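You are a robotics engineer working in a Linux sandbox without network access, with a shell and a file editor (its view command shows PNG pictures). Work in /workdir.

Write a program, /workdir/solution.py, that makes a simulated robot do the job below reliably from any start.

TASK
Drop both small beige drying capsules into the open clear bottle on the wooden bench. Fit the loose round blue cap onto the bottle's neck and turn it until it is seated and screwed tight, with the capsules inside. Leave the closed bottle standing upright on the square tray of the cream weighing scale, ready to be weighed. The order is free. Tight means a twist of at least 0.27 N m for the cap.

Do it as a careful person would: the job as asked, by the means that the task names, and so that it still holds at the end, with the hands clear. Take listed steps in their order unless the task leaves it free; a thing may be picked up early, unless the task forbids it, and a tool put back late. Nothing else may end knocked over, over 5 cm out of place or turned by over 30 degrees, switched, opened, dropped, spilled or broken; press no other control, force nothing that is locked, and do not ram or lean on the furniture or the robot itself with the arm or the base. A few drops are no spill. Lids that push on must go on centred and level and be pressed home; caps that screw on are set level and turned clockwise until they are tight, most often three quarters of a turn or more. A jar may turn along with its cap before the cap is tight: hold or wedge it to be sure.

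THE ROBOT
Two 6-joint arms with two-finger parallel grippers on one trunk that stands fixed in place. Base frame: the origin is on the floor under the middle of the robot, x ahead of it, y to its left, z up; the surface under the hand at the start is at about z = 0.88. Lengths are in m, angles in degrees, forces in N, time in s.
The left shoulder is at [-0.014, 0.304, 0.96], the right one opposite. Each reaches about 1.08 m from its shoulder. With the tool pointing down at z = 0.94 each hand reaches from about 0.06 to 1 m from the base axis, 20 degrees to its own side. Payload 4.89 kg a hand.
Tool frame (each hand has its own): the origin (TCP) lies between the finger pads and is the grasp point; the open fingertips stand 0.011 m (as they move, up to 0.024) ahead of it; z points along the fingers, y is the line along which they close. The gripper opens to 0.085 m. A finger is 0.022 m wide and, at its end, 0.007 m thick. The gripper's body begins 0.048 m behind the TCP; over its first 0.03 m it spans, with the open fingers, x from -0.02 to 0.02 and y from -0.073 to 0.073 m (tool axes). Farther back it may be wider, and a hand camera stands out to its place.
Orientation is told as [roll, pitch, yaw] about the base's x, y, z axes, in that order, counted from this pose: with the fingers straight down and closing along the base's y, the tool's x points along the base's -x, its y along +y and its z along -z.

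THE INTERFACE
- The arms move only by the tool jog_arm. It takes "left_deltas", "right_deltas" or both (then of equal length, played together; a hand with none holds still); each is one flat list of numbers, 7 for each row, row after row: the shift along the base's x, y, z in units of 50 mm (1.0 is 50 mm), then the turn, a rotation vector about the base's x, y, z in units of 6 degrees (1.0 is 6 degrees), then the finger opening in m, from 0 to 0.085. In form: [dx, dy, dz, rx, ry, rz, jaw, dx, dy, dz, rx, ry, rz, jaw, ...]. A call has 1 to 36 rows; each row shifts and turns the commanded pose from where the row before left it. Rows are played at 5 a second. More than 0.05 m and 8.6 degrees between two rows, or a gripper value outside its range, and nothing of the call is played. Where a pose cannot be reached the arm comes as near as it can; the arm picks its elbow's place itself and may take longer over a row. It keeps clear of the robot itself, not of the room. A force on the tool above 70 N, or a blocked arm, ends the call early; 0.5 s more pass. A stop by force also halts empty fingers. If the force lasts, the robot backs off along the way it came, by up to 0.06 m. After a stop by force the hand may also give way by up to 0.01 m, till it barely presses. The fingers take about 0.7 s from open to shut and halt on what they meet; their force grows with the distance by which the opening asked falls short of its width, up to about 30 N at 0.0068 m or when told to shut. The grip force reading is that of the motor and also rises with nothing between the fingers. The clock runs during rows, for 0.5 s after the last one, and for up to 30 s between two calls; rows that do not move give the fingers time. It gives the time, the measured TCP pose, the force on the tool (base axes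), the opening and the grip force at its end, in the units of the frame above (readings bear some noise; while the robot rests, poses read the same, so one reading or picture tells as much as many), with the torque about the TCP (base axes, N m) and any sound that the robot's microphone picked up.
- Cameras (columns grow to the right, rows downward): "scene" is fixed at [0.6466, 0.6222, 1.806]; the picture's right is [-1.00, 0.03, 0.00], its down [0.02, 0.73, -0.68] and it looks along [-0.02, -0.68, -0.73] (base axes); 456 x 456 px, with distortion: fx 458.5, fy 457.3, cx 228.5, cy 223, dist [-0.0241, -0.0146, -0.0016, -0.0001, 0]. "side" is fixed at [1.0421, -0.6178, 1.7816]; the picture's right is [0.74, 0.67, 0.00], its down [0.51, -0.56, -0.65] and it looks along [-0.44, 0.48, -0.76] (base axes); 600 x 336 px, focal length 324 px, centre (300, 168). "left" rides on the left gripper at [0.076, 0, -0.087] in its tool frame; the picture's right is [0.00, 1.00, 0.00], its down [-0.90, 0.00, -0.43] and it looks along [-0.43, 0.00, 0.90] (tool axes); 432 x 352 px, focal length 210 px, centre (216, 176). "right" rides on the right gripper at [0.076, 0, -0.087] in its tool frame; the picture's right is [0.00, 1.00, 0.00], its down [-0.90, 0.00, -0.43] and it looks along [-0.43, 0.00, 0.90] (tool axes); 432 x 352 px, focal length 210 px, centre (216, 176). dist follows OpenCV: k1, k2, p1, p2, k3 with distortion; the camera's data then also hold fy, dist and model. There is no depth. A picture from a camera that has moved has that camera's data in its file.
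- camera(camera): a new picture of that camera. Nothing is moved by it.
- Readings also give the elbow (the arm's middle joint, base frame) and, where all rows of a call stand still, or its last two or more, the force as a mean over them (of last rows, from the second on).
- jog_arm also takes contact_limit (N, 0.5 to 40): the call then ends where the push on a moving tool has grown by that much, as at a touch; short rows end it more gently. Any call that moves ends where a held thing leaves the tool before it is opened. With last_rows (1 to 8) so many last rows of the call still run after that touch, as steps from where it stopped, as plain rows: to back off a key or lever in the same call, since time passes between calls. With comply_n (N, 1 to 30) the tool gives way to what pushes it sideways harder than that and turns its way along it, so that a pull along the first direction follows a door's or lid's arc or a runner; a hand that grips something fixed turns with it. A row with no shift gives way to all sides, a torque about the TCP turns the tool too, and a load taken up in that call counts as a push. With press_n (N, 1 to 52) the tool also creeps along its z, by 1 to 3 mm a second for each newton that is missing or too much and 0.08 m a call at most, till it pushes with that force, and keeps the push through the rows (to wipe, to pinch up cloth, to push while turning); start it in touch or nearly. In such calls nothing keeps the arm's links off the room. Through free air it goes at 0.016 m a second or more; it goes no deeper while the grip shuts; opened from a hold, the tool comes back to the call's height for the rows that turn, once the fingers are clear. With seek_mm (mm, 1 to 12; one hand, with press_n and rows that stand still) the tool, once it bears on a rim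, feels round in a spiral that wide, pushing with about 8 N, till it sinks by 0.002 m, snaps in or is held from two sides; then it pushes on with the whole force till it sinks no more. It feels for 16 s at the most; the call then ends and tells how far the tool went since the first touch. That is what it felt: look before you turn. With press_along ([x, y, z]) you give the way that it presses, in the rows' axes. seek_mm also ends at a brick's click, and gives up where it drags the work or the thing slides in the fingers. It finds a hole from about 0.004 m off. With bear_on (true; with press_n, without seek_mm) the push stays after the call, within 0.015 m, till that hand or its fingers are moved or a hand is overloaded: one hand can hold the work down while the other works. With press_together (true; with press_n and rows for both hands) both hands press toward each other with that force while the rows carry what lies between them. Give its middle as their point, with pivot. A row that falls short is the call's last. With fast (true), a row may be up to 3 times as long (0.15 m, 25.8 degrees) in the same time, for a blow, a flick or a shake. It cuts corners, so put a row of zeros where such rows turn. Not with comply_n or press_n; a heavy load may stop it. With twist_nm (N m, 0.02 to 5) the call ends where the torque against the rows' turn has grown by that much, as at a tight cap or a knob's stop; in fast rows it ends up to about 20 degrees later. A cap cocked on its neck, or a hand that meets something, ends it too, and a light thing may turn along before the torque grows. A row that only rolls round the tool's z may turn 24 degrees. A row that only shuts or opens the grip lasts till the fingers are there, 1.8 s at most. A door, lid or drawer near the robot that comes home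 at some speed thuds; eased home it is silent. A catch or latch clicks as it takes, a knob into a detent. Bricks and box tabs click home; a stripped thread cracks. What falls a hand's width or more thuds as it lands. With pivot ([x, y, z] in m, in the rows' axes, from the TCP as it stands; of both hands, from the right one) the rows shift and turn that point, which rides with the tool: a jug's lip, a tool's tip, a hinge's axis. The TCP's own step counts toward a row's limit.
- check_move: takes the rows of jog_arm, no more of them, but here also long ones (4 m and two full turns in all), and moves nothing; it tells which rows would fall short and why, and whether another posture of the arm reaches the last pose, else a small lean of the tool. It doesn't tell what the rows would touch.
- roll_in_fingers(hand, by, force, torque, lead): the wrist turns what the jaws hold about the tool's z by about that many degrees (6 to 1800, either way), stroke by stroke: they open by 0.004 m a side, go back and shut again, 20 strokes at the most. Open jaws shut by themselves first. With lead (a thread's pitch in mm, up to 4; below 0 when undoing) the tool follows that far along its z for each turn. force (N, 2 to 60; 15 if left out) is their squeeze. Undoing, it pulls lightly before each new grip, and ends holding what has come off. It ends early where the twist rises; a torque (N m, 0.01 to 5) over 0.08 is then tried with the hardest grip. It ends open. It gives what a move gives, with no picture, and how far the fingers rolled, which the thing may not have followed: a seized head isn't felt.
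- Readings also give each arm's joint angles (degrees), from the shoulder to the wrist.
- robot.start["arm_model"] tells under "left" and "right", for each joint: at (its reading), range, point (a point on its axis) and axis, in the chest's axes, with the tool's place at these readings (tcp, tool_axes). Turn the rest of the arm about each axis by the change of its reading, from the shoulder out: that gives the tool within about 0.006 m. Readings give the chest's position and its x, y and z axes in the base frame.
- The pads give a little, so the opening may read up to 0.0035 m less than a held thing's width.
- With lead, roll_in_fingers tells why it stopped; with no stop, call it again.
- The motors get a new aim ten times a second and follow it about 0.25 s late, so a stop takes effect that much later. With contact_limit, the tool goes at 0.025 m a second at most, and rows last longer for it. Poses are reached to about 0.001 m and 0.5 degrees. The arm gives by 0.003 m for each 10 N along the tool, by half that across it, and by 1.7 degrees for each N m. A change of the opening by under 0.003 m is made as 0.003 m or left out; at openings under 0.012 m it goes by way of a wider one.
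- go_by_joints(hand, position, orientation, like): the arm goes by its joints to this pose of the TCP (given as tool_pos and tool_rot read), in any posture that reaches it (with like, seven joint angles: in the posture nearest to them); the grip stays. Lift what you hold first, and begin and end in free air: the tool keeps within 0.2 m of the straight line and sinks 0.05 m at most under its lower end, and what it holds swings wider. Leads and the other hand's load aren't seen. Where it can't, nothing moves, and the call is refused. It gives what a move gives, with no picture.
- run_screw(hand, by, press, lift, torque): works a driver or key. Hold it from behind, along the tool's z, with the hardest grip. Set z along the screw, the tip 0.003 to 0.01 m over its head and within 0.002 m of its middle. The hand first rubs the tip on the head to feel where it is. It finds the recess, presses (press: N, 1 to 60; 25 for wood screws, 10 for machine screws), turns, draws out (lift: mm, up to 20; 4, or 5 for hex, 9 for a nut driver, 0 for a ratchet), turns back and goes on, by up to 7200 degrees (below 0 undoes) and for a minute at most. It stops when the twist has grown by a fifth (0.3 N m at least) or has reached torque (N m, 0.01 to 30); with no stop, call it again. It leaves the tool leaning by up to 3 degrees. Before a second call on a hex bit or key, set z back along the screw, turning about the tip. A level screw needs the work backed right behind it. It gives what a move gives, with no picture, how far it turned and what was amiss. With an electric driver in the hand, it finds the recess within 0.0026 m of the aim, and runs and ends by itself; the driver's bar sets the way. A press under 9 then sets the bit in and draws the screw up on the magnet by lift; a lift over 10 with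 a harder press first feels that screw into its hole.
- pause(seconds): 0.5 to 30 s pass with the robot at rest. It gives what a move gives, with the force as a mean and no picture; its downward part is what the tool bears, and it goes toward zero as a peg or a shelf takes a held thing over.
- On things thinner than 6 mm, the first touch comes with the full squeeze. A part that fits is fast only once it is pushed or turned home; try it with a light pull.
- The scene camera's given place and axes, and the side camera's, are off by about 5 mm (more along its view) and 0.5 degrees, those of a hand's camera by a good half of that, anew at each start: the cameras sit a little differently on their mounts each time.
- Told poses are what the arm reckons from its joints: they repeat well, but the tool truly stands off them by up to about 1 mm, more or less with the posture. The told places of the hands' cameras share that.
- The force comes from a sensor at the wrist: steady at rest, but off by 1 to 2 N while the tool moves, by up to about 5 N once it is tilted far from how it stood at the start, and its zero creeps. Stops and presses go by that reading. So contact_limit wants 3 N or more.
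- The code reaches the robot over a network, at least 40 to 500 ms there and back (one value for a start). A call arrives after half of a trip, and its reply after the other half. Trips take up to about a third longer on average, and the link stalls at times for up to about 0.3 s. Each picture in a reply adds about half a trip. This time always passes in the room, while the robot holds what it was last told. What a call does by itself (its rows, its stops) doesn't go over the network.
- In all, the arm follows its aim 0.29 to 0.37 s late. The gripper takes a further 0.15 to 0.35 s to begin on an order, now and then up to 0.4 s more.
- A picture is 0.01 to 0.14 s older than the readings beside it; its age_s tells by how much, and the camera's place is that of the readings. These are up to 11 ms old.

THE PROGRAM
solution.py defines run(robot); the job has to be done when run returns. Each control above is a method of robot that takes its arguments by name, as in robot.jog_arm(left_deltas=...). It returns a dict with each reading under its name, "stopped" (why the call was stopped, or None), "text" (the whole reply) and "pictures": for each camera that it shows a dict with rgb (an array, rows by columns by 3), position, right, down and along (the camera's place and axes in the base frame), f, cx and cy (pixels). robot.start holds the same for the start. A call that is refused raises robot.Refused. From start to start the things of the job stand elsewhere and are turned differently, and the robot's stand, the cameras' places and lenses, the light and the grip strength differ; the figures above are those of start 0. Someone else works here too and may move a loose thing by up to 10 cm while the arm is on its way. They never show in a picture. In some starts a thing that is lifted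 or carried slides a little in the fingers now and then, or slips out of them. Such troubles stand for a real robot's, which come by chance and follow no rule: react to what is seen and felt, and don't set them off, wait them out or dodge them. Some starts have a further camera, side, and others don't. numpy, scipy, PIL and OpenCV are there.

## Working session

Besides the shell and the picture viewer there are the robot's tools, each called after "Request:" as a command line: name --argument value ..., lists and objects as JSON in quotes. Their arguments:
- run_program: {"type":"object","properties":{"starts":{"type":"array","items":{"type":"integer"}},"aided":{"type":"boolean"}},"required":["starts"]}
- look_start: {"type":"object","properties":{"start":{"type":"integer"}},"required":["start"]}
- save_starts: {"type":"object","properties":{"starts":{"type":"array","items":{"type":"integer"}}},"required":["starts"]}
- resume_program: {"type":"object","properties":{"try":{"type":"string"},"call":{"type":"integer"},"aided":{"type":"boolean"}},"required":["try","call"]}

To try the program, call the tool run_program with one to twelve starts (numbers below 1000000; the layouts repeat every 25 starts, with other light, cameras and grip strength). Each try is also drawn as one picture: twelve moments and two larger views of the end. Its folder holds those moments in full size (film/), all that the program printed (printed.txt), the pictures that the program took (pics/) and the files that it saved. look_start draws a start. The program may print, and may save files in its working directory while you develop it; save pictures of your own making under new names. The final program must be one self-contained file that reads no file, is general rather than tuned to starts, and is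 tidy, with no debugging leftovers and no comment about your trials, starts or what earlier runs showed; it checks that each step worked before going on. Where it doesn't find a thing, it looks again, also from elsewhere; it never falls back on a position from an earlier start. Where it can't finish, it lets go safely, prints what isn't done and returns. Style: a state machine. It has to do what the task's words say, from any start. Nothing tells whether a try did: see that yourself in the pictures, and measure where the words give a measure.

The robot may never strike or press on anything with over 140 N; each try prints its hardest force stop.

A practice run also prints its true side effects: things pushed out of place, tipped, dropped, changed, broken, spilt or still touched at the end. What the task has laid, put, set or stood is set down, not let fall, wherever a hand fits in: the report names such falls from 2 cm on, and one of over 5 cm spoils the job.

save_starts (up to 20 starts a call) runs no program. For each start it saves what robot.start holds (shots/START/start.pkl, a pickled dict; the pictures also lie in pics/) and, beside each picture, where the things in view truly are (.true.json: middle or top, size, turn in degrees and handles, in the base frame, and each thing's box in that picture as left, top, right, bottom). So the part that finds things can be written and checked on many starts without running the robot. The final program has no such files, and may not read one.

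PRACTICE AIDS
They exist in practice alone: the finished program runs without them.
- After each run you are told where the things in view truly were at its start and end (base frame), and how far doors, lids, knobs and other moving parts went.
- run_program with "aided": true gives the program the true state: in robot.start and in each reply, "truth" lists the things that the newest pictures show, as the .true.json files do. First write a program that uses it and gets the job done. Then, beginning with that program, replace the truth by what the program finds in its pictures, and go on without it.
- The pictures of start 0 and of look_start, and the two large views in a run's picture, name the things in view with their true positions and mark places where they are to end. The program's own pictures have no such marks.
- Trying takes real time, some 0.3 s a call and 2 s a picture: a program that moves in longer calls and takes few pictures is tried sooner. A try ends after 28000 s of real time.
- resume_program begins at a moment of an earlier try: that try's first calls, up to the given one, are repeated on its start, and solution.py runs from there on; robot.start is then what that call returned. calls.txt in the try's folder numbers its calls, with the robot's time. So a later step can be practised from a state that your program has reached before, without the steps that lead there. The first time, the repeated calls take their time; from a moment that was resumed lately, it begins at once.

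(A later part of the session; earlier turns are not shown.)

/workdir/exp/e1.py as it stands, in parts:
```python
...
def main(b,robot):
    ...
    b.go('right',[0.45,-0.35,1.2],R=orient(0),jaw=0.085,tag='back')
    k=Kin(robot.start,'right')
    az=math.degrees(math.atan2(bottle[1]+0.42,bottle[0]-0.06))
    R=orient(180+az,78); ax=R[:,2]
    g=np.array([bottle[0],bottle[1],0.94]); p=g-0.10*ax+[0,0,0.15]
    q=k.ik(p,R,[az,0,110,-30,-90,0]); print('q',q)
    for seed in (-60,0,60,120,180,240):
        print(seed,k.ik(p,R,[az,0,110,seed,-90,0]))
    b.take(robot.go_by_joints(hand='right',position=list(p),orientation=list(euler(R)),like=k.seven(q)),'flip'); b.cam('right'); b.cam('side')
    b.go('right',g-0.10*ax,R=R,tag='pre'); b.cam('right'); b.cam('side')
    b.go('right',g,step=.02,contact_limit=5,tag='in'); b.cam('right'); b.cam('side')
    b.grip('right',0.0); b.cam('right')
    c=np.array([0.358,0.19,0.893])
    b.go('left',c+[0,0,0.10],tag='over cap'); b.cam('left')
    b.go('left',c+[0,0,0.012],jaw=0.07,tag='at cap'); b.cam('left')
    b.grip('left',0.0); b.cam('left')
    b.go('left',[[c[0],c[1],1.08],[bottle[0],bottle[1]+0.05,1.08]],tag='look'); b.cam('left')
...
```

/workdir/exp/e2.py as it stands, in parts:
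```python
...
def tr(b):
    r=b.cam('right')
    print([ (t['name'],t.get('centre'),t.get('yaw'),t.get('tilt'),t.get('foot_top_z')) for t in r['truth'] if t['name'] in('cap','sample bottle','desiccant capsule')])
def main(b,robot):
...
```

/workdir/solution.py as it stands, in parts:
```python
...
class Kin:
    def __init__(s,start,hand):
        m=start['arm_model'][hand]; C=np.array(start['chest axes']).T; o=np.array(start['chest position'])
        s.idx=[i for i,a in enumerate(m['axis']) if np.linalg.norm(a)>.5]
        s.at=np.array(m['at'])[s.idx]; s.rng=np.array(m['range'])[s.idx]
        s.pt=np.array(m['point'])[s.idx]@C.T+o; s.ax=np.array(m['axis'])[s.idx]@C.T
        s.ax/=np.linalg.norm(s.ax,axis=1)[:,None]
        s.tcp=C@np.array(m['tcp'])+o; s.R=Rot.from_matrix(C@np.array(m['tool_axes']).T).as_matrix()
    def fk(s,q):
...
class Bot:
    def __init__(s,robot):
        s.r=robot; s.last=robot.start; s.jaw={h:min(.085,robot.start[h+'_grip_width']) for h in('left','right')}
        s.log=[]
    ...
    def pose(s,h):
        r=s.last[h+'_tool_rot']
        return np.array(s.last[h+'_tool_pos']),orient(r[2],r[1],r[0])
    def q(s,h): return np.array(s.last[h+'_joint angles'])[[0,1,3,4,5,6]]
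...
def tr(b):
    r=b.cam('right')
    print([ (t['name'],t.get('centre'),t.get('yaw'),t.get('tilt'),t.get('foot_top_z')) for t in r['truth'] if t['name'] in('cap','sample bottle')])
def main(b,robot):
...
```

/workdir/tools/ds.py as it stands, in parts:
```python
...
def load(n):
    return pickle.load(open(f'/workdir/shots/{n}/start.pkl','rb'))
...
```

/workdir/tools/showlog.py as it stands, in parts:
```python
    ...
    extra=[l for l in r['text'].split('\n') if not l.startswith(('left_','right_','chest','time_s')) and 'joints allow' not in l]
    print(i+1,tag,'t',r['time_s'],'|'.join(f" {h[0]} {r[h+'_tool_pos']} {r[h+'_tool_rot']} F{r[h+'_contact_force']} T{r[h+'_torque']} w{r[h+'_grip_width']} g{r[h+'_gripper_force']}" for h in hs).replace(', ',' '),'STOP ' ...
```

View /workdir/view/a.png

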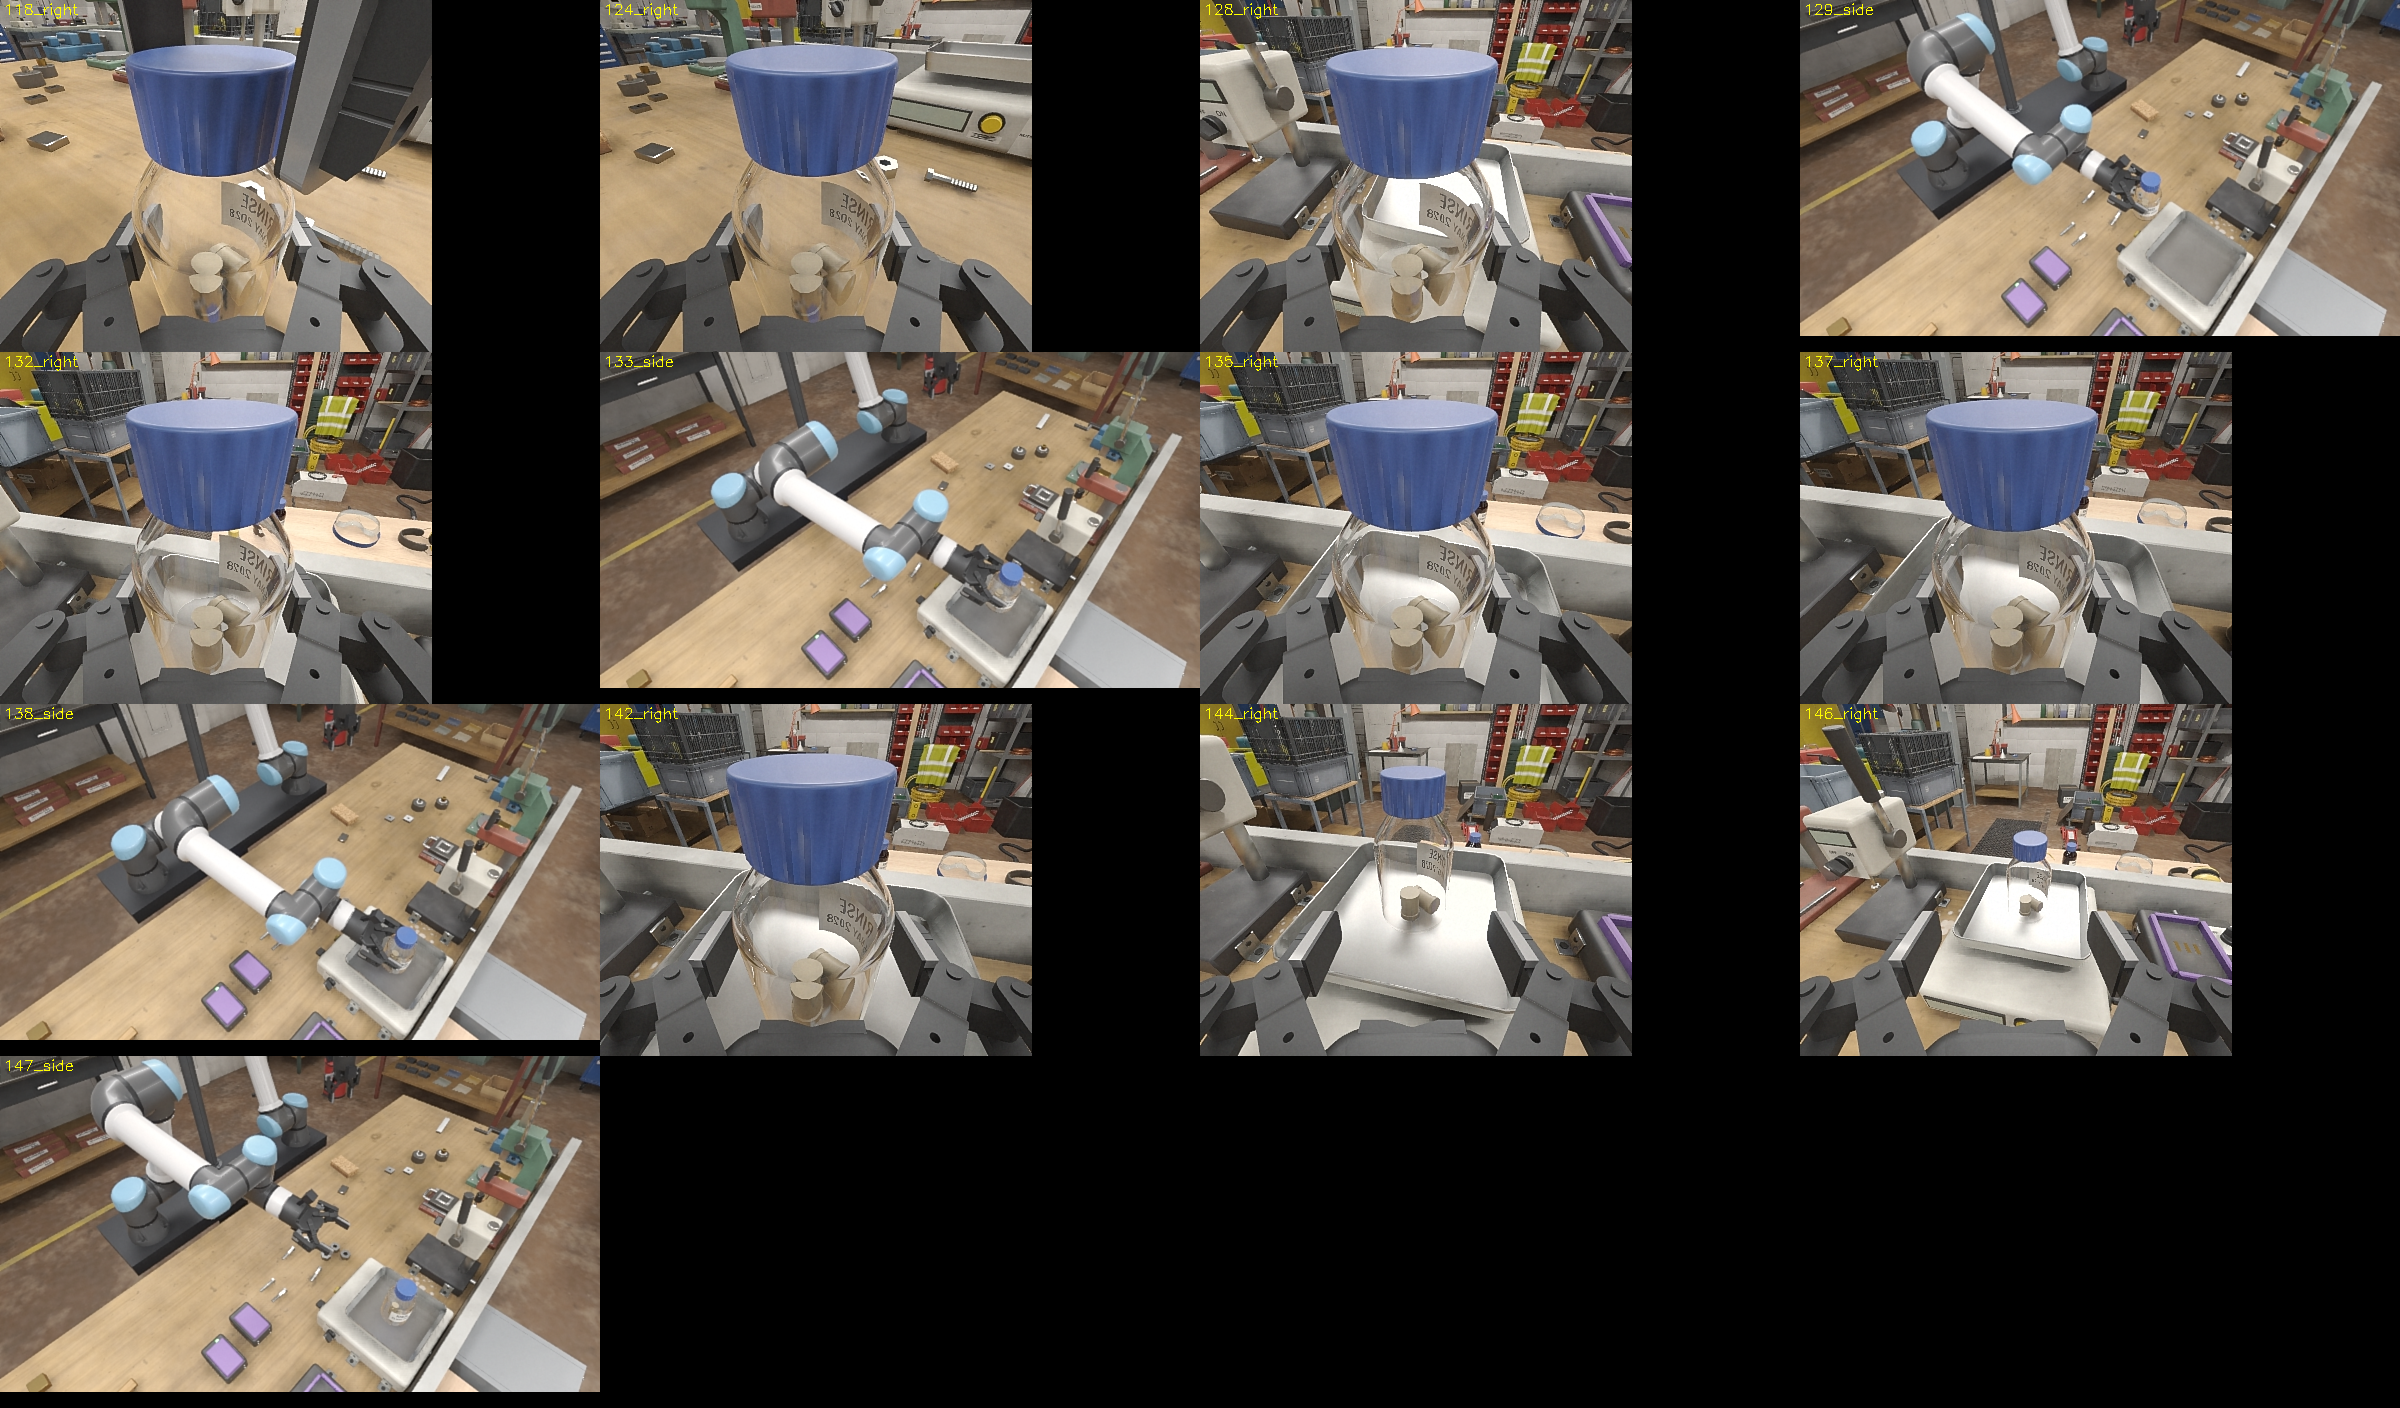

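```bash
cd /workdir; df -h . | tail -1; du -sh runs/*; mkdir -p src; cat > src/a_head.py <<'E'
"""Drop two drying capsules into a bottle, screw its cap tight and stand it on the scale."""

import enum
import math
from dataclasses import dataclass, replace

import cv2
import numpy as np
from scipy.optimize import least_squares
from scipy.spatial.transform import Rotation

# Sizes of the things, in m.
BENCH_Z = 0.88
BOTTLE_R, BOTTLE_H = 0.035, 0.136
MOUTH_Z = BENCH_Z + BOTTLE_H
CAPSULE_R, CAPSULE_H = 0.010, 0.030
CAP_R, CAP_H = 0.0235, 0.026
TRAY_Z = 0.975

# The hands.
WIDE = 0.085            # widest opening of the fingers
CLEAR_Z = 1.08          # a hand with a small thing in it passes over the bottle at this height
HOLD_TILT = 78.0        # tilt of the hand that holds the bottle from the side
HOLD_HEIGHT = 0.058     # where it holds it, above the bottle's foot

UP = np.array([0.0, 0.0, 1.0])
FINGERS_DOWN = np.diag([-1.0, 1.0, -1.0])


class Trouble(Exception):
    """A step did not work; the state machine decides how to go on."""


def norm(vector):
    return float(np.linalg.norm(vector))


def heading(degrees):
    return np.array([math.cos(math.radians(degrees)), math.sin(math.radians(degrees)), 0.0])


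def bearing(vector):
    return math.degrees(math.atan2(vector[1], vector[0]))


def at_height(point, z):
    return np.array([point[0], point[1], z])


def apart(a, b):
    """Horizontal distance between two points."""
    return math.hypot(a[0] - b[0], a[1] - b[1])

E
cat > src/b_motion.py <<'E'

# ---------------------------------------------------------------- moving

def tool_axes(yaw, tilt, roll=0.0):
    return Rotation.from_euler("xyz", [roll, tilt, yaw], degrees=True).as_matrix() @ FINGERS_DOWN


@dataclass(frozen=True)
class Pose:
    """A TCP pose whose fingers close level: tilted about their closing line, then yawed."""

    at: np.ndarray
    yaw: float = 0.0
    tilt: float = 0.0

    @property
    def axes(self):
        return tool_axes(self.yaw, self.tilt)

    def shifted(self, by):
        return replace(self, at=self.at + by)

    def lifted_to(self, z):
        return replace(self, at=at_height(self.at, z))

    def backed(self, distance):
        return self.shifted(-distance * self.axes[:, 2])

    def towards(self, goal, share):
        return Pose(self.at + share * (goal.at - self.at), self.yaw + share * (goal.yaw - self.yaw),
                    self.tilt + share * (goal.tilt - self.tilt))


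class Chain:
    """Kinematics of one arm, from the robot's own model of it."""

    def __init__(self, start, hand):
        model = start["arm_model"][hand]
        axes, origin = np.array(start["chest axes"]).T, np.array(start["chest position"])
        self.used = [i for i, axis in enumerate(model["axis"]) if norm(axis) > 0.5]
        self.rest = np.array(model["at"])[self.used]
        self.limits = np.array(model["range"])[self.used]
        self.points = np.array(model["point"])[self.used] @ axes.T + origin
        self.axes = np.array(model["axis"])[self.used] @ axes.T
        self.axes /= np.linalg.norm(self.axes, axis=1, keepdims=True)
        self.tcp = axes @ model["tcp"] + origin
        self.tool = Rotation.from_matrix(axes @ np.array(model["tool_axes"]).T).as_matrix()
        self.base = self.points[0]

    def forward(self, angles):
        """TCP, tool axes, and a point and the direction of each joint's axis."""
        turns = Rotation.from_rotvec(self.axes * (angles - self.rest)[:, None], degrees=True).as_matrix()
        turn, shift, points, axes = np.eye(3), np.zeros(3), [], []
        for point, axis, own in zip(self.points, self.axes, turns):
            points.append(turn @ point + shift)
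            axes.append(turn @ axis)
            shift, turn = shift + turn @ (point - own @ point), turn @ own
        return turn @ self.tcp + shift, turn @ self.tool, np.array(points), np.array(axes)

    def solve(self, pose):
        """Joint angles for a pose, well inside their ranges, or None.

        A hand that comes from the side has its wrist flipped, which keeps the wrist off the bench.
        """
        sideways = pose.tilt > 50
        azimuth = bearing(pose.at - self.base)
        sense = self.axes[0][2]
        roll = 0.0 if sideways else sense * (azimuth - pose.yaw)
        angles = np.array([sense * azimuth - 15, 15, 100, 20 if sideways else 110, -90 if sideways else 90, roll])
        goal = pose.axes
        for _ in range(30):
            tcp, tool, points, axes = self.forward(angles)
            miss = np.r_[pose.at - tcp, 0.3 * Rotation.from_matrix(goal @ tool.T).as_rotvec()]
            if norm(miss) < 3e-4:
                inside = np.all((angles > self.limits[:, 0] + 6) & (angles < self.limits[:, 1] - 6))
                bent = angles[2] > 14 and 25 < (-angles[4] if sideways else angles[4]) < 155
                return angles if inside and bent else None
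            jacobian = np.vstack([np.cross(axes, tcp - points).T, 0.3 * axes.T])
            step = np.degrees(jacobian.T @ np.linalg.solve(jacobian @ jacobian.T + 1e-4 * np.eye(6), miss))
            angles = angles + step * min(1.0, 25 / np.abs(step).max())
        return None

    def as_told(self, angles):
        told = np.zeros(7)
        told[self.used] = angles
        return told.tolist()


class Arm:
    """One arm with its gripper. Both arms share the newest readings."""

    def __init__(self, robot, name, readings):
        self.robot, self.name, self.readings = robot, name, readings
        self.chain = Chain(robot.start, name)
        self.opening = min(WIDE, self.width)
        self.yaw = readings[name + "_tool_rot"][2]

    @property
    def position(self):
        return np.array(self.readings[self.name + "_tool_pos"])

    @property
    def axes(self):
        roll, tilt, yaw = self.readings[self.name + "_tool_rot"]
        return tool_axes(yaw, tilt, roll)

    @property
    def pose(self):
        _, tilt, yaw = self.readings[self.name + "_tool_rot"]
        return Pose(self.position, self.yaw + (yaw - self.yaw + 180) % 360 - 180, tilt)

    @property
    def width(self):
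        return self.readings[self.name + "_grip_width"]

    @property
    def force(self):
        return np.array(self.readings[self.name + "_contact_force"])

    @property
    def torque(self):
        return np.array(self.readings[self.name + "_torque"])

    def reaches(self, *poses):
        return all(self.chain.solve(pose) is not None for pose in poses)

    def call(self, control, **arguments):
        try:
            reply = getattr(self.robot, control)(**arguments)
        except self.robot.Refused as refusal:
            raise Trouble(f"the {self.name} arm refused a move: {refusal}") from refusal
        self.readings.update(reply)
        return reply

    def play(self, steps, **options):
        """Plays rows of (shift in m, rotation vector in degrees)."""
        rows = [[*(np.asarray(shift) / 0.05), *(np.asarray(turn) / 6), self.opening] for shift, turn in steps]
        return self.call("jog_arm", **{self.name + "_deltas": np.ravel(rows).tolist()}, **options)

    def grip(self, opening):
        self.opening = opening
        return self.play([(np.zeros(3), np.zeros(3))])

    def move(self, goal, speed=0.22, opening=None):
        """Goes straight to a pose through free air, easing in and out."""
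        if opening is not None:
            self.opening = opening
        start = self.pose
        turn = math.hypot(goal.yaw - start.yaw, goal.tilt - start.tilt)
        rows = math.ceil(1.5 * max(norm(goal.at - start.at) / (speed / 5), turn / 8, 1.0))
        legs = math.ceil(rows / 34)
        rows = math.ceil(rows / legs)
        for leg in range(legs):
            start, end = self.pose, self.pose.towards(goal, 1 / (legs - leg))
            steps, at, axes = [], self.position, self.axes
            for share in np.arange(1, rows + 1) / rows:
                pose = start.towards(end, share * share * (3 - 2 * share))
                steps.append((pose.at - at, Rotation.from_matrix(pose.axes @ axes.T).as_rotvec(degrees=True)))
                at, axes = pose.at, pose.axes
            reply = self.play(steps + [(np.zeros(3), np.zeros(3))])
            self.yaw = end.yaw
            if reply["stopped"] or norm(self.position - end.at) > 0.008:
                raise Trouble(f"the {self.name} hand did not get there: {reply['stopped'] or 'it fell short'}")

    def settle_on(self, goal):
        """Takes out what is left between the hand and a pose it has just gone to."""
        for _ in range(2):
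            if norm(goal.at - self.position) > 0.0004:
                self.move(goal)

    def travel(self, goal, speed=0.22, opening=None):
        """Goes to a pose over the top of everything on the bench."""
        height = max(CLEAR_Z, min(self.position[2], goal.at[2]))
        if self.position[2] < height - 0.005:
            self.move(self.pose.lifted_to(height), speed)
        self.move(goal.lifted_to(max(height, goal.at[2])), speed, opening)
        if goal.at[2] < height:
            self.move(goal, speed)

    def feel(self, shift, limit, step=0.003):
        """Shifts the hand until it touches something; tells whether it did."""
        rows = min(36, math.ceil(norm(shift) / step))
        return bool(self.play([(shift / rows, np.zeros(3))] * rows, contact_limit=limit)["stopped"])

    def swing(self, goal):
        """Changes between the wrist's two postures, in free air."""
        angles = self.chain.solve(goal)
        if angles is None:
            raise Trouble(f"the {self.name} arm cannot reach its new posture")
        self.call("go_by_joints", hand=self.name, position=goal.at.tolist(), like=self.chain.as_told(angles),
                  orientation=[0.0, goal.tilt, (goal.yaw + 180) % 360 - 180])
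        self.yaw = goal.yaw
        if norm(self.position - goal.at) > 0.01:
            raise Trouble(f"the {self.name} arm did not get into its new posture")


def hand_balls(opening):
    """The hand, its camera and the wrist as balls (x, y, z, radius) in the tool frame."""
    half = opening / 2
    balls = [(0, 0, -0.072, 0.026), (0, 0, -0.105, 0.040), (0, 0, -0.14, 0.044), (0, 0, -0.19, 0.046),
             (0, 0, -0.242, 0.065), (0.081, 0, -0.098, 0.032), (0.05, 0, -0.12, 0.02)]
    for side in (-1, 1):
        balls += [(x, side * (half + 0.005), z, 0.006) for x in (-0.006, 0.006) for z in (0.015, 0.003)]
        balls += [(0, side * (half + 0.010), -0.015, 0.013), (0, side * (half / 2 + 0.030), -0.040, 0.018),
                  (0, side * 0.052, -0.066, 0.021)]
    return np.array(balls, dtype=float)


def bottle_posts(at):
    """The bottle as upright posts (x, y, radius, top)."""
    return [(at[0], at[1], radius, BENCH_Z + height)
            for radius, height in ((BOTTLE_R, 0.098), (0.029, 0.110), (0.021, BOTTLE_H))]


def clearance(pose, opening, posts):
    """Least gap between the hand at a pose and some upright posts."""
    balls, posts = hand_balls(opening), np.reshape(posts, (-1, 4))
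    centres = balls[:, :3] @ pose.axes.T + pose.at
    beside = np.linalg.norm(centres[:, None, :2] - posts[None, :, :2], axis=2) - posts[:, 2]
    above = centres[:, None, 2] - posts[:, 3]
    gaps = np.where(above > 0, np.hypot(np.maximum(beside, 0), above), beside) - balls[:, 3:]
    return float(gaps.min(initial=1.0))

E
cat > exp/rec.py <<'E'


class Recorder:
    """Development only: logs every call."""
    def __init__(self, robot):
        self._r, self.start, self.Refused, self.log, self.tag = robot, robot.start, robot.Refused, [], ''
        self._add('start', {}, robot.start)
    def _add(self, name, kw, rep):
        self.log.append(dict(call=name, tag=self.tag, kw={k: (v if not k.endswith('deltas') else np.reshape(v, (-1, 7))) for k, v in kw.items()},
                             rep={k: (v if k != 'pictures' else {c: {a: b for a, b in p.items() if a != 'rgb'} for c, p in v.items()}) for k, v in rep.items()}))
    def __getattr__(self, name):
        def call(**kw):
            try:
                rep = getattr(self._r, name)(**kw)
            except self.Refused as e:
                self._add(name, kw, {'refused': str(e)})
                raise
            self._add(name, kw, rep)
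            return rep
        return call
    def save(self):
        import pickle
        pickle.dump(self.log, open('rec.pkl', 'wb'))
E
cat > exp/e5.py <<'E'

def run(robot):
    rec=Recorder(robot)
    try:
        main(rec)
    except Trouble as t:
        print('TROUBLE',t, rec.tag)
        for c in ('left','right','scene'): rec.camera(camera=c)
    finally:
        rec.save()

def main(robot):
    rd=dict(robot.start); L=Arm(robot,'left',rd); R=Arm(robot,'right',rd)
    W={'caps':[]}
    def absorb(tr):
        for t in tr:
            if t['name']=='sample bottle': W['bottle']=np.array(t['centre'])
            if t['name']=='cap': W['cap']=np.array(t['centre']); W['capt']=t['tilt']
            if t['name']=='counting scale dish': W['tray']=np.array(t['top'])
        return [np.array(t['centre']) for t in tr if t['name']=='desiccant capsule' and apart(t['centre'],W['bottle'])>0.035 and t['centre'][2]<0.92]
    def cam(a,tag):
        robot.tag=tag
        r=robot.camera(camera=a if isinstance(a,str) else a.name)
        print(tag,rd['time_s'],[(t['name'][-7:],t.get('centre'),t.get('tilt')) for t in r['truth'] if t['name'] in('cap','sample bottle','desiccant capsule')])
        return absorb(r['truth'])
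    caps=absorb(robot.start['truth'])
    P=lambda x,y,z,yaw=0,tilt=0: Pose(np.array([x,y,z]),yaw,tilt)
    park={L:P(0.38,0.42,1.2),R:P(0.40,-0.50,1.2)}
    def merge(new):
        for c in new:
            if all(apart(c,o)>0.01 for o in caps): caps.append(c)
    L.move(P(0.34,0.20,1.22)); merge(cam(L,'survey'))
    R.move(P(0.34,-0.26,1.22)); merge(cam(R,'survey'))
    L.move(P(0.58,0.16,1.20,0,-5)); merge(cam(L,'survey'))
    R.move(P(0.58,-0.22,1.20,0,-5)); merge(cam(R,'survey'))
    L.move(park[L])
    t=W['tray']
    R.move(P(t[0]-0.22,t[1],1.20,0,-25)); cam(R,'tray')
    R.move(P(0.5,-0.3,1.2))
    def look_pose(arm,target,z,ahead=0.0):
        az=bearing(target-arm.chain.base)
        for tilt,back in ((0,0),(0,0.02),(-10,0.02),(-20,0.03),(-30,0.05)):
            p=Pose(at_height(target,z)+heading(az*0.6)*(ahead-back),az*0.6,tilt)
            if arm.reaches(p): return p
        raise Trouble('no look pose')
    p=look_pose(R,W['bottle'],1.12); R.travel(p); cam(R,'bottle look')
    done=set()
    def calibrate(arm,target):
        if arm in done: return
        done.add(arm); az=bearing(target-arm.chain.base)
        for yaw,ahead in ((-90,0.0),(0,0.05),(90,0.0)):
            p=Pose(at_height(target,CLEAR_Z)+heading(az+yaw)*ahead,az+yaw)
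            if arm.reaches(p): arm.travel(p); cam(arm,'calib')
    def plan(arm,c,z,opening,posts,tilts):
        az=bearing(c-arm.chain.base); best=[]
        for tilt in tilts:
            for d in range(-165,166,15):
                ax=tool_axes(az+d,tilt)
                p=Pose(at_height(c,z)-0.013*ax[:,2],az+d,tilt)
                best.append((min(clearance(p,opening,posts),0.015)-abs(tilt)*2e-4-abs(d)*2e-5,len(best),p))
        for s,_,p in sorted(best,reverse=True):
            if arm.reaches(p,p.lifted_to(CLEAR_Z)): print('plan',s,p); return p
        raise Trouble('no plan')
    caps.sort(key=lambda c:c[1]); print('caps',caps)
    for k in range(2):
        c=caps[k]
        arm,other=(R,L) if apart(c,R.chain.base)<0.72 else (L,R)
        if norm(other.position-park[other].at)>0.01: other.travel(park[other])
        arm.travel(look_pose(arm,c,CLEAR_Z),opening=0.045)
        c=min(cam(arm,'capsule look') or [c],key=lambda o:apart(o,c))
        calibrate(arm,c)
        for i in range(3):
            posts=bottle_posts(W['bottle'])+[(*W['cap'][:2],CAP_R,0.906)]+[(*o[:2],0.01,0.91) for o in caps[k+1:]]
            far=apart(W['bottle'],arm.chain.base)>0.8
            g=plan(arm,c,0.901,0.045,posts,(-15,) if far else (0,-15,15))
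            arm.travel(g.shifted(UP*0.045))
            c2=min(cam(arm,'capsule near') or [c],key=lambda o:apart(o,c))
            if apart(c,c2)<0.003: break
            c=c2; print('MOVED')
        robot.tag='down'; arm.feel(g.at-arm.position,6,0.005); arm.grip(0.012); cam(arm,'capsule gripped')
        off=arm.axes.T@(c-arm.position)
        robot.tag='carry capsule'
        b=W['bottle']; yaw=bearing(b-arm.chain.base)
        over=Pose(at_height(b,CLEAR_Z)+0.028*heading(yaw),yaw,g.tilt)
        arm.travel(over,0.15); cam(arm,'mouth look')
        b=W['bottle']; goal=Pose(at_height(b,MOUTH_Z+0.015+0.012)-tool_axes(yaw,g.tilt)@off,yaw,g.tilt)
        arm.move(goal,0.1); arm.settle_on(goal); cam(arm,'over mouth')
        robot.tag='insert'; print('touch',arm.feel(-UP*0.018,4)); r=arm.grip(0.034); print('heard' in r['text'])
        arm.move(over.lifted_to(1.10) if arm.reaches(over.lifted_to(1.10)) else over); cam(arm,'after drop')
    L.travel(park[L]); R.travel(P(0.45,-0.38,1.2),opening=WIDE)
    robot.tag='flip'
    R.swing(P(0.50,-0.30,1.16,200,HOLD_TILT)); cam(R,'flipped')
    for i in range(3):
        b=W['bottle'].copy(); best=[]
        for az in range(-30,125,5):
            g=Pose(at_height(b,BENCH_Z+HOLD_HEIGHT),180+az,HOLD_TILT)
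            qs=[R.chain.solve(p) for p in (g,g.backed(0.09),g.backed(0.09).lifted_to(1.12),g.lifted_to(1.09))]
            if all(q is not None for q in qs):
                best.append((max(abs(q[4]+90)+3*max(0,q[2]-140) for q in qs)-2000*min(0.01,clearance(g,WIDE,[(*W['cap'][:2],0.05,1.1)])),az,g))
        s,az,g=min(best); print('side',s,az)
        R.move(g.backed(0.09).lifted_to(1.12)); cam(R,'side look')
        L.travel(look_pose(L,b,1.13)); cam(L,'watch')
        R.move(g.backed(0.09)); cam(L,'watch'); cam(R,'side near')
        if apart(b,W['bottle'])<0.003: break
        print('MOVED'); R.move(R.pose.lifted_to(1.12))
    robot.tag='advance'; R.settle_on(g.backed(0.09)); R.feel(g.at-R.position,5,0.005); R.grip(0); cam(L,'held'); cam(R,'held')
    L.travel(look_pose(L,W['cap'],CLEAR_Z+0.03)); cam(L,'cap look')
    calibrate(L,W['cap'])
    for i in range(3):
        c=W['cap'].copy()
        g=plan(L,c,0.894,0.068,bottle_posts(W['bottle']),(0,))
        L.travel(g.shifted(UP*0.045),opening=0.068); cam(L,'cap near')
        if apart(c,W['cap'])<0.003: break
        print('MOVED')
    robot.tag='down'; L.feel(g.at-L.position,6,0.005); L.grip(0); cam(L,'cap gripped')
    robot.tag='carry cap'
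    b=W['bottle']; az=bearing(b-L.chain.base); yaw=az+90
    L.travel(Pose(at_height(b,CLEAR_Z)+0.04*heading(yaw),yaw),0.15); cam(L,'neck look')
    off=L.axes.T@(W['cap']-L.position); print('off',off)
    goal=Pose(at_height(W['bottle'],MOUTH_Z+0.013+0.008)-tool_axes(yaw,0)@off,yaw)
    L.move(goal.shifted(UP*0.01),0.1); L.move(goal); L.settle_on(goal); cam(L,'over neck'); cam(R,'over neck')
    robot.tag='seat'; print('touch',L.feel(-UP*0.035,5,0.002),L.position); cam(R,'seated')
    robot.tag='screw'; tight=False
    for stroke in range(5):
        t0=L.torque[2]
        for i in range(4):
            r=L.play([(np.zeros(3),[0,0,-5])]*9,press_n=5,twist_nm=0.15); L.yaw=L.pose.yaw
            print(L.pose,L.force,L.torque,r['stopped'])
            if r['stopped']: tight=True; break
        if tight: break
        L.grip(0.056); L.move(replace(L.pose,yaw=yaw)); L.grip(0)
    for i in range(12):
        L.play([(np.zeros(3),[0,0,-3])]); print(L.pose.yaw,L.torque)
        if L.torque[2]>0.46: break
    L.grip(0.058); cam(R,'tight'); L.move(L.pose.lifted_to(CLEAR_Z)); L.move(park[L]); cam(R,'capped')
    robot.tag='carry bottle'
    R.move(R.pose.shifted(UP*0.02),0.05); cam(R,'lifted')
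    t=W['tray']; az=bearing(t-R.chain.base)-6
    end=Pose(at_height(t,TRAY_Z+HOLD_HEIGHT),180+az,HOLD_TILT)
    R.move(R.pose.lifted_to(1.09),0.12); cam(R,'carry')
    R.move(end.backed(0.22).lifted_to(1.09),0.12); cam(R,'carry')
    R.move(end.lifted_to(1.09),0.12); cam(R,'carry')
    R.move(end.shifted(UP*0.02),0.1); print('touch',R.feel(-UP*0.035,4,0.002),R.position)
    R.grip(WIDE); R.move(R.pose.backed(0.1),0.1); cam(R,'placed'); R.move(R.pose.shifted([-0.08,0,0.08])); cam(R,'end')
E
cat src/a_head.py src/b_motion.py exp/rec.py exp/e5.py > solution.py
python3 - <<'E'
import sys; sys.path.insert(0,'tools'); from ds import *
exec(open('solution.py').read())
import time
s=load(0)
for h in('left','right'):
    c=Chain(s,h); t=time.time()
    print(h,c.rest,c.solve(Pose(np.array(s[h+'_tool_pos']))),time.time()-t)
    for yaw in(-170,-90,90,170): print(yaw,c.solve(Pose(np.array([0.5,0,1.0]),yaw)))
for b in[(0.29,0.035),(0.35,0.155),(0.356,-0.193),(0.75,0.054),(0.5,-0.11),(0.3,-0.25)]:
    o=[]
    for az in range(-30,150,10):
        g=Pose(at_height(b,BENCH_Z+HOLD_HEIGHT),180+az,HOLD_TILT)
        qs=[c.solve(p) for p in (g,g.backed(0.09),g.backed(0.09).lifted_to(1.12),g.lifted_to(1.09))]
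        if all(q is not None for q in qs): o.append((az,round(min(q[4] for q in qs)),round(max(q[4] for q in qs)),round(max(q[2] for q in qs))))
    print(b,o)
print(c.solve(Pose(np.array([0.5,-0.3,1.16]),200,78)),c.solve(Pose(np.array([0.75,-0.12,1.2]),0,-25)))
E
```

```text
/dev/vda        252G  1.5G   80G   2% /
26M	runs/003_start0
11M	runs/004_start0
11M	runs/005_start0
14M	runs/006_start0
left [32.56 -2.22 82.78 80.55 90.   32.54] [32.55989933 -2.24929891 82.81332152 80.56824039 90.00115569 32.56848511] 0.0013387203216552734
-170 [  30.93134283   16.64935043   91.94799682  108.60310204   90.00222075
 -139.05964459]
-90 [ 30.92904857  16.64442512  91.95453475 108.6047123   90.00221875
 -59.06193918]
90 [ 30.93516024  16.6468687   91.95129557 108.60392065  90.0022189
 120.94417307]
170 None
right [ 1.   -6.35 79.87 73.5  89.97  0.98] [ 1.01501129 -6.32770741 79.82507678 73.49683482 89.99839933  1.00649983] 0.0005996227264404297
-170 None
-90 [ 30.95396323  16.66839913  91.9269477  108.5950463   89.99982875
 120.94579449]
90 [ 30.94402805  16.66617487  91.92989467 108.59576921  89.99981563
 -59.06414159]
170 [  30.94840735   16.67365472   91.91996148  108.59331062   89.99982113
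 -139.05976171]
(0.29, 0.035) [(20, -148, -136, 123), (30, -132, -122, 133), (40, -111, -105, 141), (50, -86, -84, 148), (60, -67, -54, 150), (70, -49, -29, 148)]
(0.35, 0.155) [(20, -143, -135, 105), (30, -129, -122, 115), (40, -112, -107, 123), (50, -92, -92, 128), (60, -76, -72, 130), (70, -61, -53, 129), (80, -47, -37, 125)]
(0.356, -0.193) [(0, -149, -129, 144), (10, -126, -108, 153)]
(0.75, 0.054) [(-20, -153, -147, 48), (-10, -141, -136, 67), (0, -128, -124, 80), (10, -114, -111, 89), (20, -98, -97, 95), (30, -84, -82, 98), (40, -70, -66, 97), (50, -57, -51, 94), (60, -44, -38, 86), (70, -33, -26, 75)]
(0.5, -0.11) [(-10, -149, -139, 117), (0, -134, -125, 128), (10, -116, -109, 136), (20, -92, -91, 143), (30, -73, -65, 146), (40, -56, -41, 145)]
(0.3, -0.25) []
[-27.11762703 -25.74234294 121.15294372 -11.94123781 -44.20511071
 -12.62413809] [ 15.33487455  22.66777676  63.49091679 110.37314971  96.41250073
  13.94874144]
```

Request:
run_program --starts '[1,2,3,4,5,6,19,21,22,23,18,16]' --aided true

```text
start 1: the program ran to its end; ended at 262 s after 141 calls; force stops 0; side effects: none; picture: runs/007_start1/film.png
truly, at the start (base frame, m): desiccant capsule middle [0.316, -0.34, 0.895], turned 78.0 degrees; sample bottle middle [0.657, 0.078, 0.948], turned 109.0 degrees; desiccant capsule middle [0.455, 0.049, 0.895], turned -70.0 degrees; counting scale dish top [0.97, -0.17, 0.975], turned -90.0 degrees; cap middle [0.461, 0.19, 0.893], turned -90.0 degrees; sanding block middle [0.551, 0.31, 0.895], turned -10.0 degrees; ground spacer middle [0.631, 0.2, 0.886], turned -78.0 degrees
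truly, at the end (base frame, m): desiccant capsule middle [0.97, -0.156, 0.994], turned 131.0 degrees; sample bottle middle [0.971, -0.17, 1.042], turned 87.0 degrees; desiccant capsule middle [0.969, -0.177, 0.988], turned -81.0 degrees; counting scale dish top [0.97, -0.17, 0.974], turned -90.0 degrees; cap middle [0.971, -0.17, 1.103], turned -88.0 degrees; counting scale zero button middle [0.805, -0.195, 0.93], slid to -0.0 (shut 0.0, open 0.004); counting scale piece dial middle [0.798, -0.258, 0.922], turned to 0.0 degrees (shut 0.0, open 180.0); counting scale pan middle [0.97, -0.17, 0.978], slid to 0.0011 (shut -0.003, open 0.014); counting scale switch middle [0.87, -0.312, 0.922], turned to -0.0 degrees (shut 0.0, open 90.0); hex bolt middle [0.703, -0.174, 0.887], turned -83.0 degrees; large nut middle [0.682, -0.096, 0.888], turned -97.0 degrees; large nut middle [0.729, -0.05, 0.888], turned -86.0 degrees; large nut middle [0.683, -0.05, 0.888], turned -96.0 degrees; hex bolt middle [0.669, -0.306, 0.887], turned -96.0 degrees; thickness gauge lever middle [0.978, 0.072, 1.152], turned to -0.0 degrees (shut 0.0, open 70.0); hex bolt middle [0.618, -0.307, 0.887], turned -91.0 degrees
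truly, parts that move: thickness gauge switch turns from 0 (shut) to 90 (open) degrees: 0 at the start, 0 to 0 on the way, 0 at the end; thickness gauge lever turns from 0 (shut) to 70 (open) degrees: -0 at the start, -0 to -0 on the way, -0 at the end; hand tapper crank turns from 0 (shut) to 2345 (open) degrees: 0 at the start, 0 to 0 on the way, 0 at the end; thickness gauge plunger slides from 0 (shut) to 58 (open) mm: -0 at the start, -0 to -0 on the way, -0 at the end; counting scale zero button slides from 0 (shut) to 4 (open) mm: -0 at the start, -0 to -0 on the way, -0 at the end; counting scale piece dial turns from 0 (shut) to 180 (open) degrees: 0 at the start, 0 to 0 on the way, 0 at the end; counting scale pan slides from -3 (shut) to 14 (open) mm: 0 at the start, 0 to 1.6 on the way, 1.1 at the end; counting scale switch turns from 0 (shut) to 90 (open) degrees: -0 at the start, -0 to -0 on the way, -0 at the end
782, 1.0252]), yaw=-74.4, tilt=0.0) [-0.6  0.2  4. ] [ 0.02 -0.06  0.06] None
Pose(at=array([0.6568, 0.0779, 1.0251]), yaw=-119.70000000000002, tilt=0.1) [0.7 1.1 3.6] [ 0.1  -0.07  0.05] None
Pose(at=array([0.6567, 0.0776, 1.0222]), yaw=15.300000000000011, tilt=0.1) [-0.1  0.8  3.9] [-0.03  0.11  0.04] None
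Pose(at=array([0.6566, 0.0779, 1.0217]), yaw=-29.5, tilt=0.1) [-0.2  0.7  4. ] [-0.03  0.05  0.05] None
Pose(at=array([0.6569, 0.0781, 1.0212]), yaw=-74.5, tilt=0.1) [-0.2  0.4  3.8] [-0.02  0.04  0.06] None
Pose(at=array([0.6572, 0.0782, 1.0207]), yaw=-119.6, tilt=0.0) [-0.9  0.8  4. ] [ 0.15 -0.19  0.06] None
Pose(at=array([0.6568, 0.0777, 1.0184]), yaw=15.300000000000011, tilt=-0.1) [-0.7  0.3  4. ] [0.03 0.02 0.06] None
Pose(at=array([0.6567, 0.0778, 1.0183]), yaw=4.800000000000011, tilt=0.0) [-0.7  0.9  0.1] [-0.06 -0.16 -0.28] stopped in row 4 (left hand): the torque grew by the amount asked; the commanded pose is now the measured one
3.0 [ 0.   -0.03  0.29]
-0.09999999999999432 [-0.03  0.03  0.36]
-2.9000000000000057 [ 0.06 -0.03  0.42]
-5.599999999999994 [-0.03 -0.03  0.46]
-8.599999999999994 [-0.05 -0.11  0.5 ]
tight 230.7 [('capsule', [0.652, 0.09, 0.9], 0), (' bottle', [0.657, 0.078, 0.948], 0), ('capsule', [0.658, 0.07, 0.894], 90), ('cap', [0.657, 0.078, 1.009], 0)]
capped 236.6 [('capsule', [0.652, 0.09, 0.9], 0), (' bottle', [0.657, 0.078, 0.948], 0), ('capsule', [0.658, 0.07, 0.894], 90), ('cap', [0.657, 0.078, 1.009], 0)]
lifted 238.6 [('capsule', [0.652, 0.09, 0.92], 0), (' bottle', [0.657, 0.078, 0.968], 0), ('capsule', [0.658, 0.07, 0.914], 90), ('cap', [0.657, 0.078, 1.029], 0)]
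carry 241.5 [('capsule', [0.652, 0.089, 1.05], 0), (' bottle', [0.657, 0.077, 1.098], 0), ('capsule', [0.658, 0.07, 1.044], 90), ('cap', [0.657, 0.077, 1.159], 0)]
carry 246.5 [('capsule', [0.758, -0.191, 1.051], 0), (' bottle', [0.759, -0.204, 1.099], 0), ('capsule', [0.757, -0.211, 1.045], 90), ('cap', [0.759, -0.204, 1.159], 0)]
carry 250.4 [('capsule', [0.97, -0.157, 1.05], 0), (' bottle', [0.971, -0.17, 1.098], 0), ('capsule', [0.97, -0.177, 1.045], 90), ('cap', [0.971, -0.17, 1.159], 0)]
touch True [ 0.9701 -0.1698  1.0335]
placed 259.6 [('capsule', [0.97, -0.156, 0.994], 0), (' bottle', [0.971, -0.17, 1.042], 0), ('capsule', [0.969, -0.177, 0.988], 90), ('cap', [0.971, -0.17, 1.103], 0)]
end 261.6 [('capsule', [0.97, -0.156, 0.994], 0), (' bottle', [0.971, -0.17, 1.042], 0), ('capsule', [0.969, -0.177, 0.988], 90), ('cap', [0.971, -0.17, 1.103], 0)]

start 2: the program ran to its end; ended at 245 s after 140 calls; force stops 0; side effects: none; picture: runs/007_start2/film.png
truly, at the start (base frame, m): desiccant capsule middle [0.37, -0.316, 0.895], turned -79.0 degrees; sample bottle middle [0.525, 0.034, 0.948], turned -90.0 degrees; desiccant capsule middle [0.457, 0.037, 0.895], turned -160.0 degrees; counting scale dish top [0.92, -0.17, 0.975], turned -90.0 degrees; cap middle [0.404, 0.19, 0.893], turned -90.0 degrees; ground spacer middle [0.574, 0.2, 0.886], turned -78.0 degrees; sanding block middle [0.494, 0.31, 0.895], turned -10.0 degrees; large nut middle [0.542, -0.096, 0.888], turned -96.0 degrees; large nut middle [0.633, -0.05, 0.888], turned -96.0 degrees; square nut blank middle [0.55, 0.43, 0.885], turned -90.0 degrees; hex bolt middle [0.53, -0.174, 0.887], turned -89.0 degrees; large nut middle [0.679, -0.05, 0.888], turned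 -86.0 degrees; large nut middle [0.632, -0.096, 0.888], turned -97.0 degrees; thickness gauge switch middle [0.873, 0.13, 1.058], turned to 0.0 degrees (shut 0.0, open 90.0)
truly, at the end (base frame, m): desiccant capsule middle [0.934, -0.165, 0.988], turned -5.0 degrees; sample bottle middle [0.919, -0.17, 1.042], turned -113.0 degrees; desiccant capsule middle [0.911, -0.173, 0.988], turned -12.0 degrees; counting scale dish top [0.92, -0.17, 0.974], turned -90.0 degrees; cap middle [0.919, -0.17, 1.103], turned -95.0 degrees; counting scale zero button middle [0.755, -0.195, 0.93], slid to -0.0 (shut 0.0, open 0.004); counting scale piece dial middle [0.748, -0.258, 0.922], turned to 0.0 degrees (shut 0.0, open 180.0); counting scale pan middle [0.92, -0.17, 0.978], slid to 0.001 (shut -0.003, open 0.014); counting scale switch middle [0.82, -0.312, 0.922], turned to -0.0 degrees (shut 0.0, open 90.0); hex bolt middle [0.653, -0.174, 0.887], turned -83.0 degrees; large nut middle [0.632, -0.096, 0.888], turned -97.0 degrees; large nut middle [0.679, -0.05, 0.888], turned -86.0 degrees; hex bolt middle [0.619, -0.306, 0.887], turned -96.0 degrees; large nut middle [0.633, -0.05, 0.888], turned -96.0 degrees; thickness gauge lever middle [0.928, 0.072, 1.152], turned to -0.0 degrees (shut 0.0, open 70.0); hex bolt middle [0.568, -0.307, 0.887], turned -91.0 degrees
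truly, parts that move: thickness gauge switch turns from 0 (shut) to 90 (open) degrees: 0 at the start, 0 to 0 on the way, 0 at the end; thickness gauge lever turns from 0 (shut) to 70 (open) degrees: -0 at the start, -0 to -0 on the way, -0 at the end; thickness gauge plunger slides from 0 (shut) to 58 (open) mm: -0 at the start, -0 to -0 on the way, -0 at the end; hand tapper crank turns from 0 (shut) to 2345 (open) degrees: 0 at the start, 0 to 0 on the way, 0 at the end; counting scale zero button slides from 0 (shut) to 4 (open) mm: -0 at the start, -0 to -0 on the way, -0 at the end; counting scale piece dial turns from 0 (shut) to 180 (open) degrees: 0 at the start, 0 to 0 on the way, 0 at the end; counting scale pan slides from -3 (shut) to 14 (open) mm: 0 at the start, 0 to 1.1 on the way, 1 at the end; counting scale switch turns from 0 (shut) to 90 (open) degrees: -0 at the start, -0 to -0 on the way, -0 at the end
w=-84.9, tilt=-0.1) [-1.   1.   4.6] [ 0.17 -0.09  0.06] None
Pose(at=array([0.5247, 0.0336, 1.0261]), yaw=-129.9, tilt=0.0) [1.9 1.6 2.6] [0.09 0.09 0.05] None
Pose(at=array([0.5251, 0.0335, 1.0241]), yaw=5.599999999999994, tilt=-0.2) [-1.   0.6  4.5] [0.06 0.08 0.04] None
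Pose(at=array([0.5253, 0.0336, 1.0236]), yaw=-39.29999999999998, tilt=0.0) [-2.6  1.8  4.4] [0.17 0.01 0.03] None
Pose(at=array([0.5252, 0.0339, 1.0231]), yaw=-84.5, tilt=-0.1) [0.1 3.1 4.2] [0.09 0.06 0.01] None
Pose(at=array([0.5251, 0.034 , 1.0226]), yaw=-129.4, tilt=-0.2) [2.1 1.3 4.8] [0.22 0.02 0.06] None
Pose(at=array([0.5243, 0.0335, 1.0199]), yaw=5.199999999999989, tilt=-0.3) [-1.2  1.5  4.6] [ 0.15  0.16 -0.01] None
Pose(at=array([0.5243, 0.0334, 1.0199]), yaw=-0.30000000000001137, tilt=-0.2) [ 0.5 -0.4  0.5] [ 0.12  0.08 -0.2 ] stopped in row 3 (left hand): the torque grew by the amount asked; the commanded pose is now the measured one
-2.5 [ 0.12 -0.06  0.22]
-5.400000000000006 [ 0.14 -0.01  0.26]
-8.5 [0.1  0.08 0.33]
-11.5 [0.   0.12 0.38]
-14.300000000000011 [ 0.1  -0.11  0.45]
-17.099999999999994 [ 0.02 -0.1   0.5 ]
tight 216.1 [('capsule', [0.537, 0.044, 0.894], 90), (' bottle', [0.525, 0.034, 0.948], 0), ('capsule', [0.519, 0.029, 0.894], 90), ('cap', [0.525, 0.034, 1.009], 0)]
capped 221.7 [('capsule', [0.537, 0.044, 0.894], 90), (' bottle', [0.525, 0.034, 0.948], 0), ('capsule', [0.519, 0.028, 0.894], 90), ('cap', [0.525, 0.034, 1.009], 0)]
lifted 223.5 [('capsule', [0.537, 0.044, 0.914], 90), (' bottle', [0.525, 0.034, 0.968], 0), ('capsule', [0.519, 0.028, 0.914], 90), ('cap', [0.525, 0.033, 1.029], 0)]
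carry 226.4 [('capsule', [0.537, 0.044, 1.047], 90), (' bottle', [0.525, 0.033, 1.101], 0), ('capsule', [0.519, 0.028, 1.047], 90), ('cap', [0.525, 0.033, 1.161], 0)]
carry 231.3 [('capsule', [0.722, -0.202, 1.041], 90), (' bottle', [0.707, -0.208, 1.095], 0), ('capsule', [0.7, -0.21, 1.041], 90), ('cap', [0.707, -0.208, 1.155], 0)]
carry 235.2 [('capsule', [0.934, -0.164, 1.041], 90), (' bottle', [0.919, -0.17, 1.095], 0), ('capsule', [0.912, -0.173, 1.041], 90), ('cap', [0.919, -0.17, 1.155], 0)]
touch True [ 0.9201 -0.1702  1.0394]
placed 243.3 [('capsule', [0.934, -0.165, 0.988], 90), (' bottle', [0.919, -0.17, 1.042], 0), ('capsule', [0.911, -0.173, 0.988], 90), ('cap', [0.919, -0.17, 1.103], 0)]
end 245.1 [('capsule', [0.934, -0.165, 0.988], 90), (' bottle', [0.919, -0.17, 1.042], 0), ('capsule', [0.911, -0.173, 0.988], 90), ('cap', [0.919, -0.17, 1.103], 0)]

start 3: the program ran to its end; ended at 156 s after 89 calls; force stops 0; side effects: sample bottle is still touched; picture: runs/007_start3/film.png
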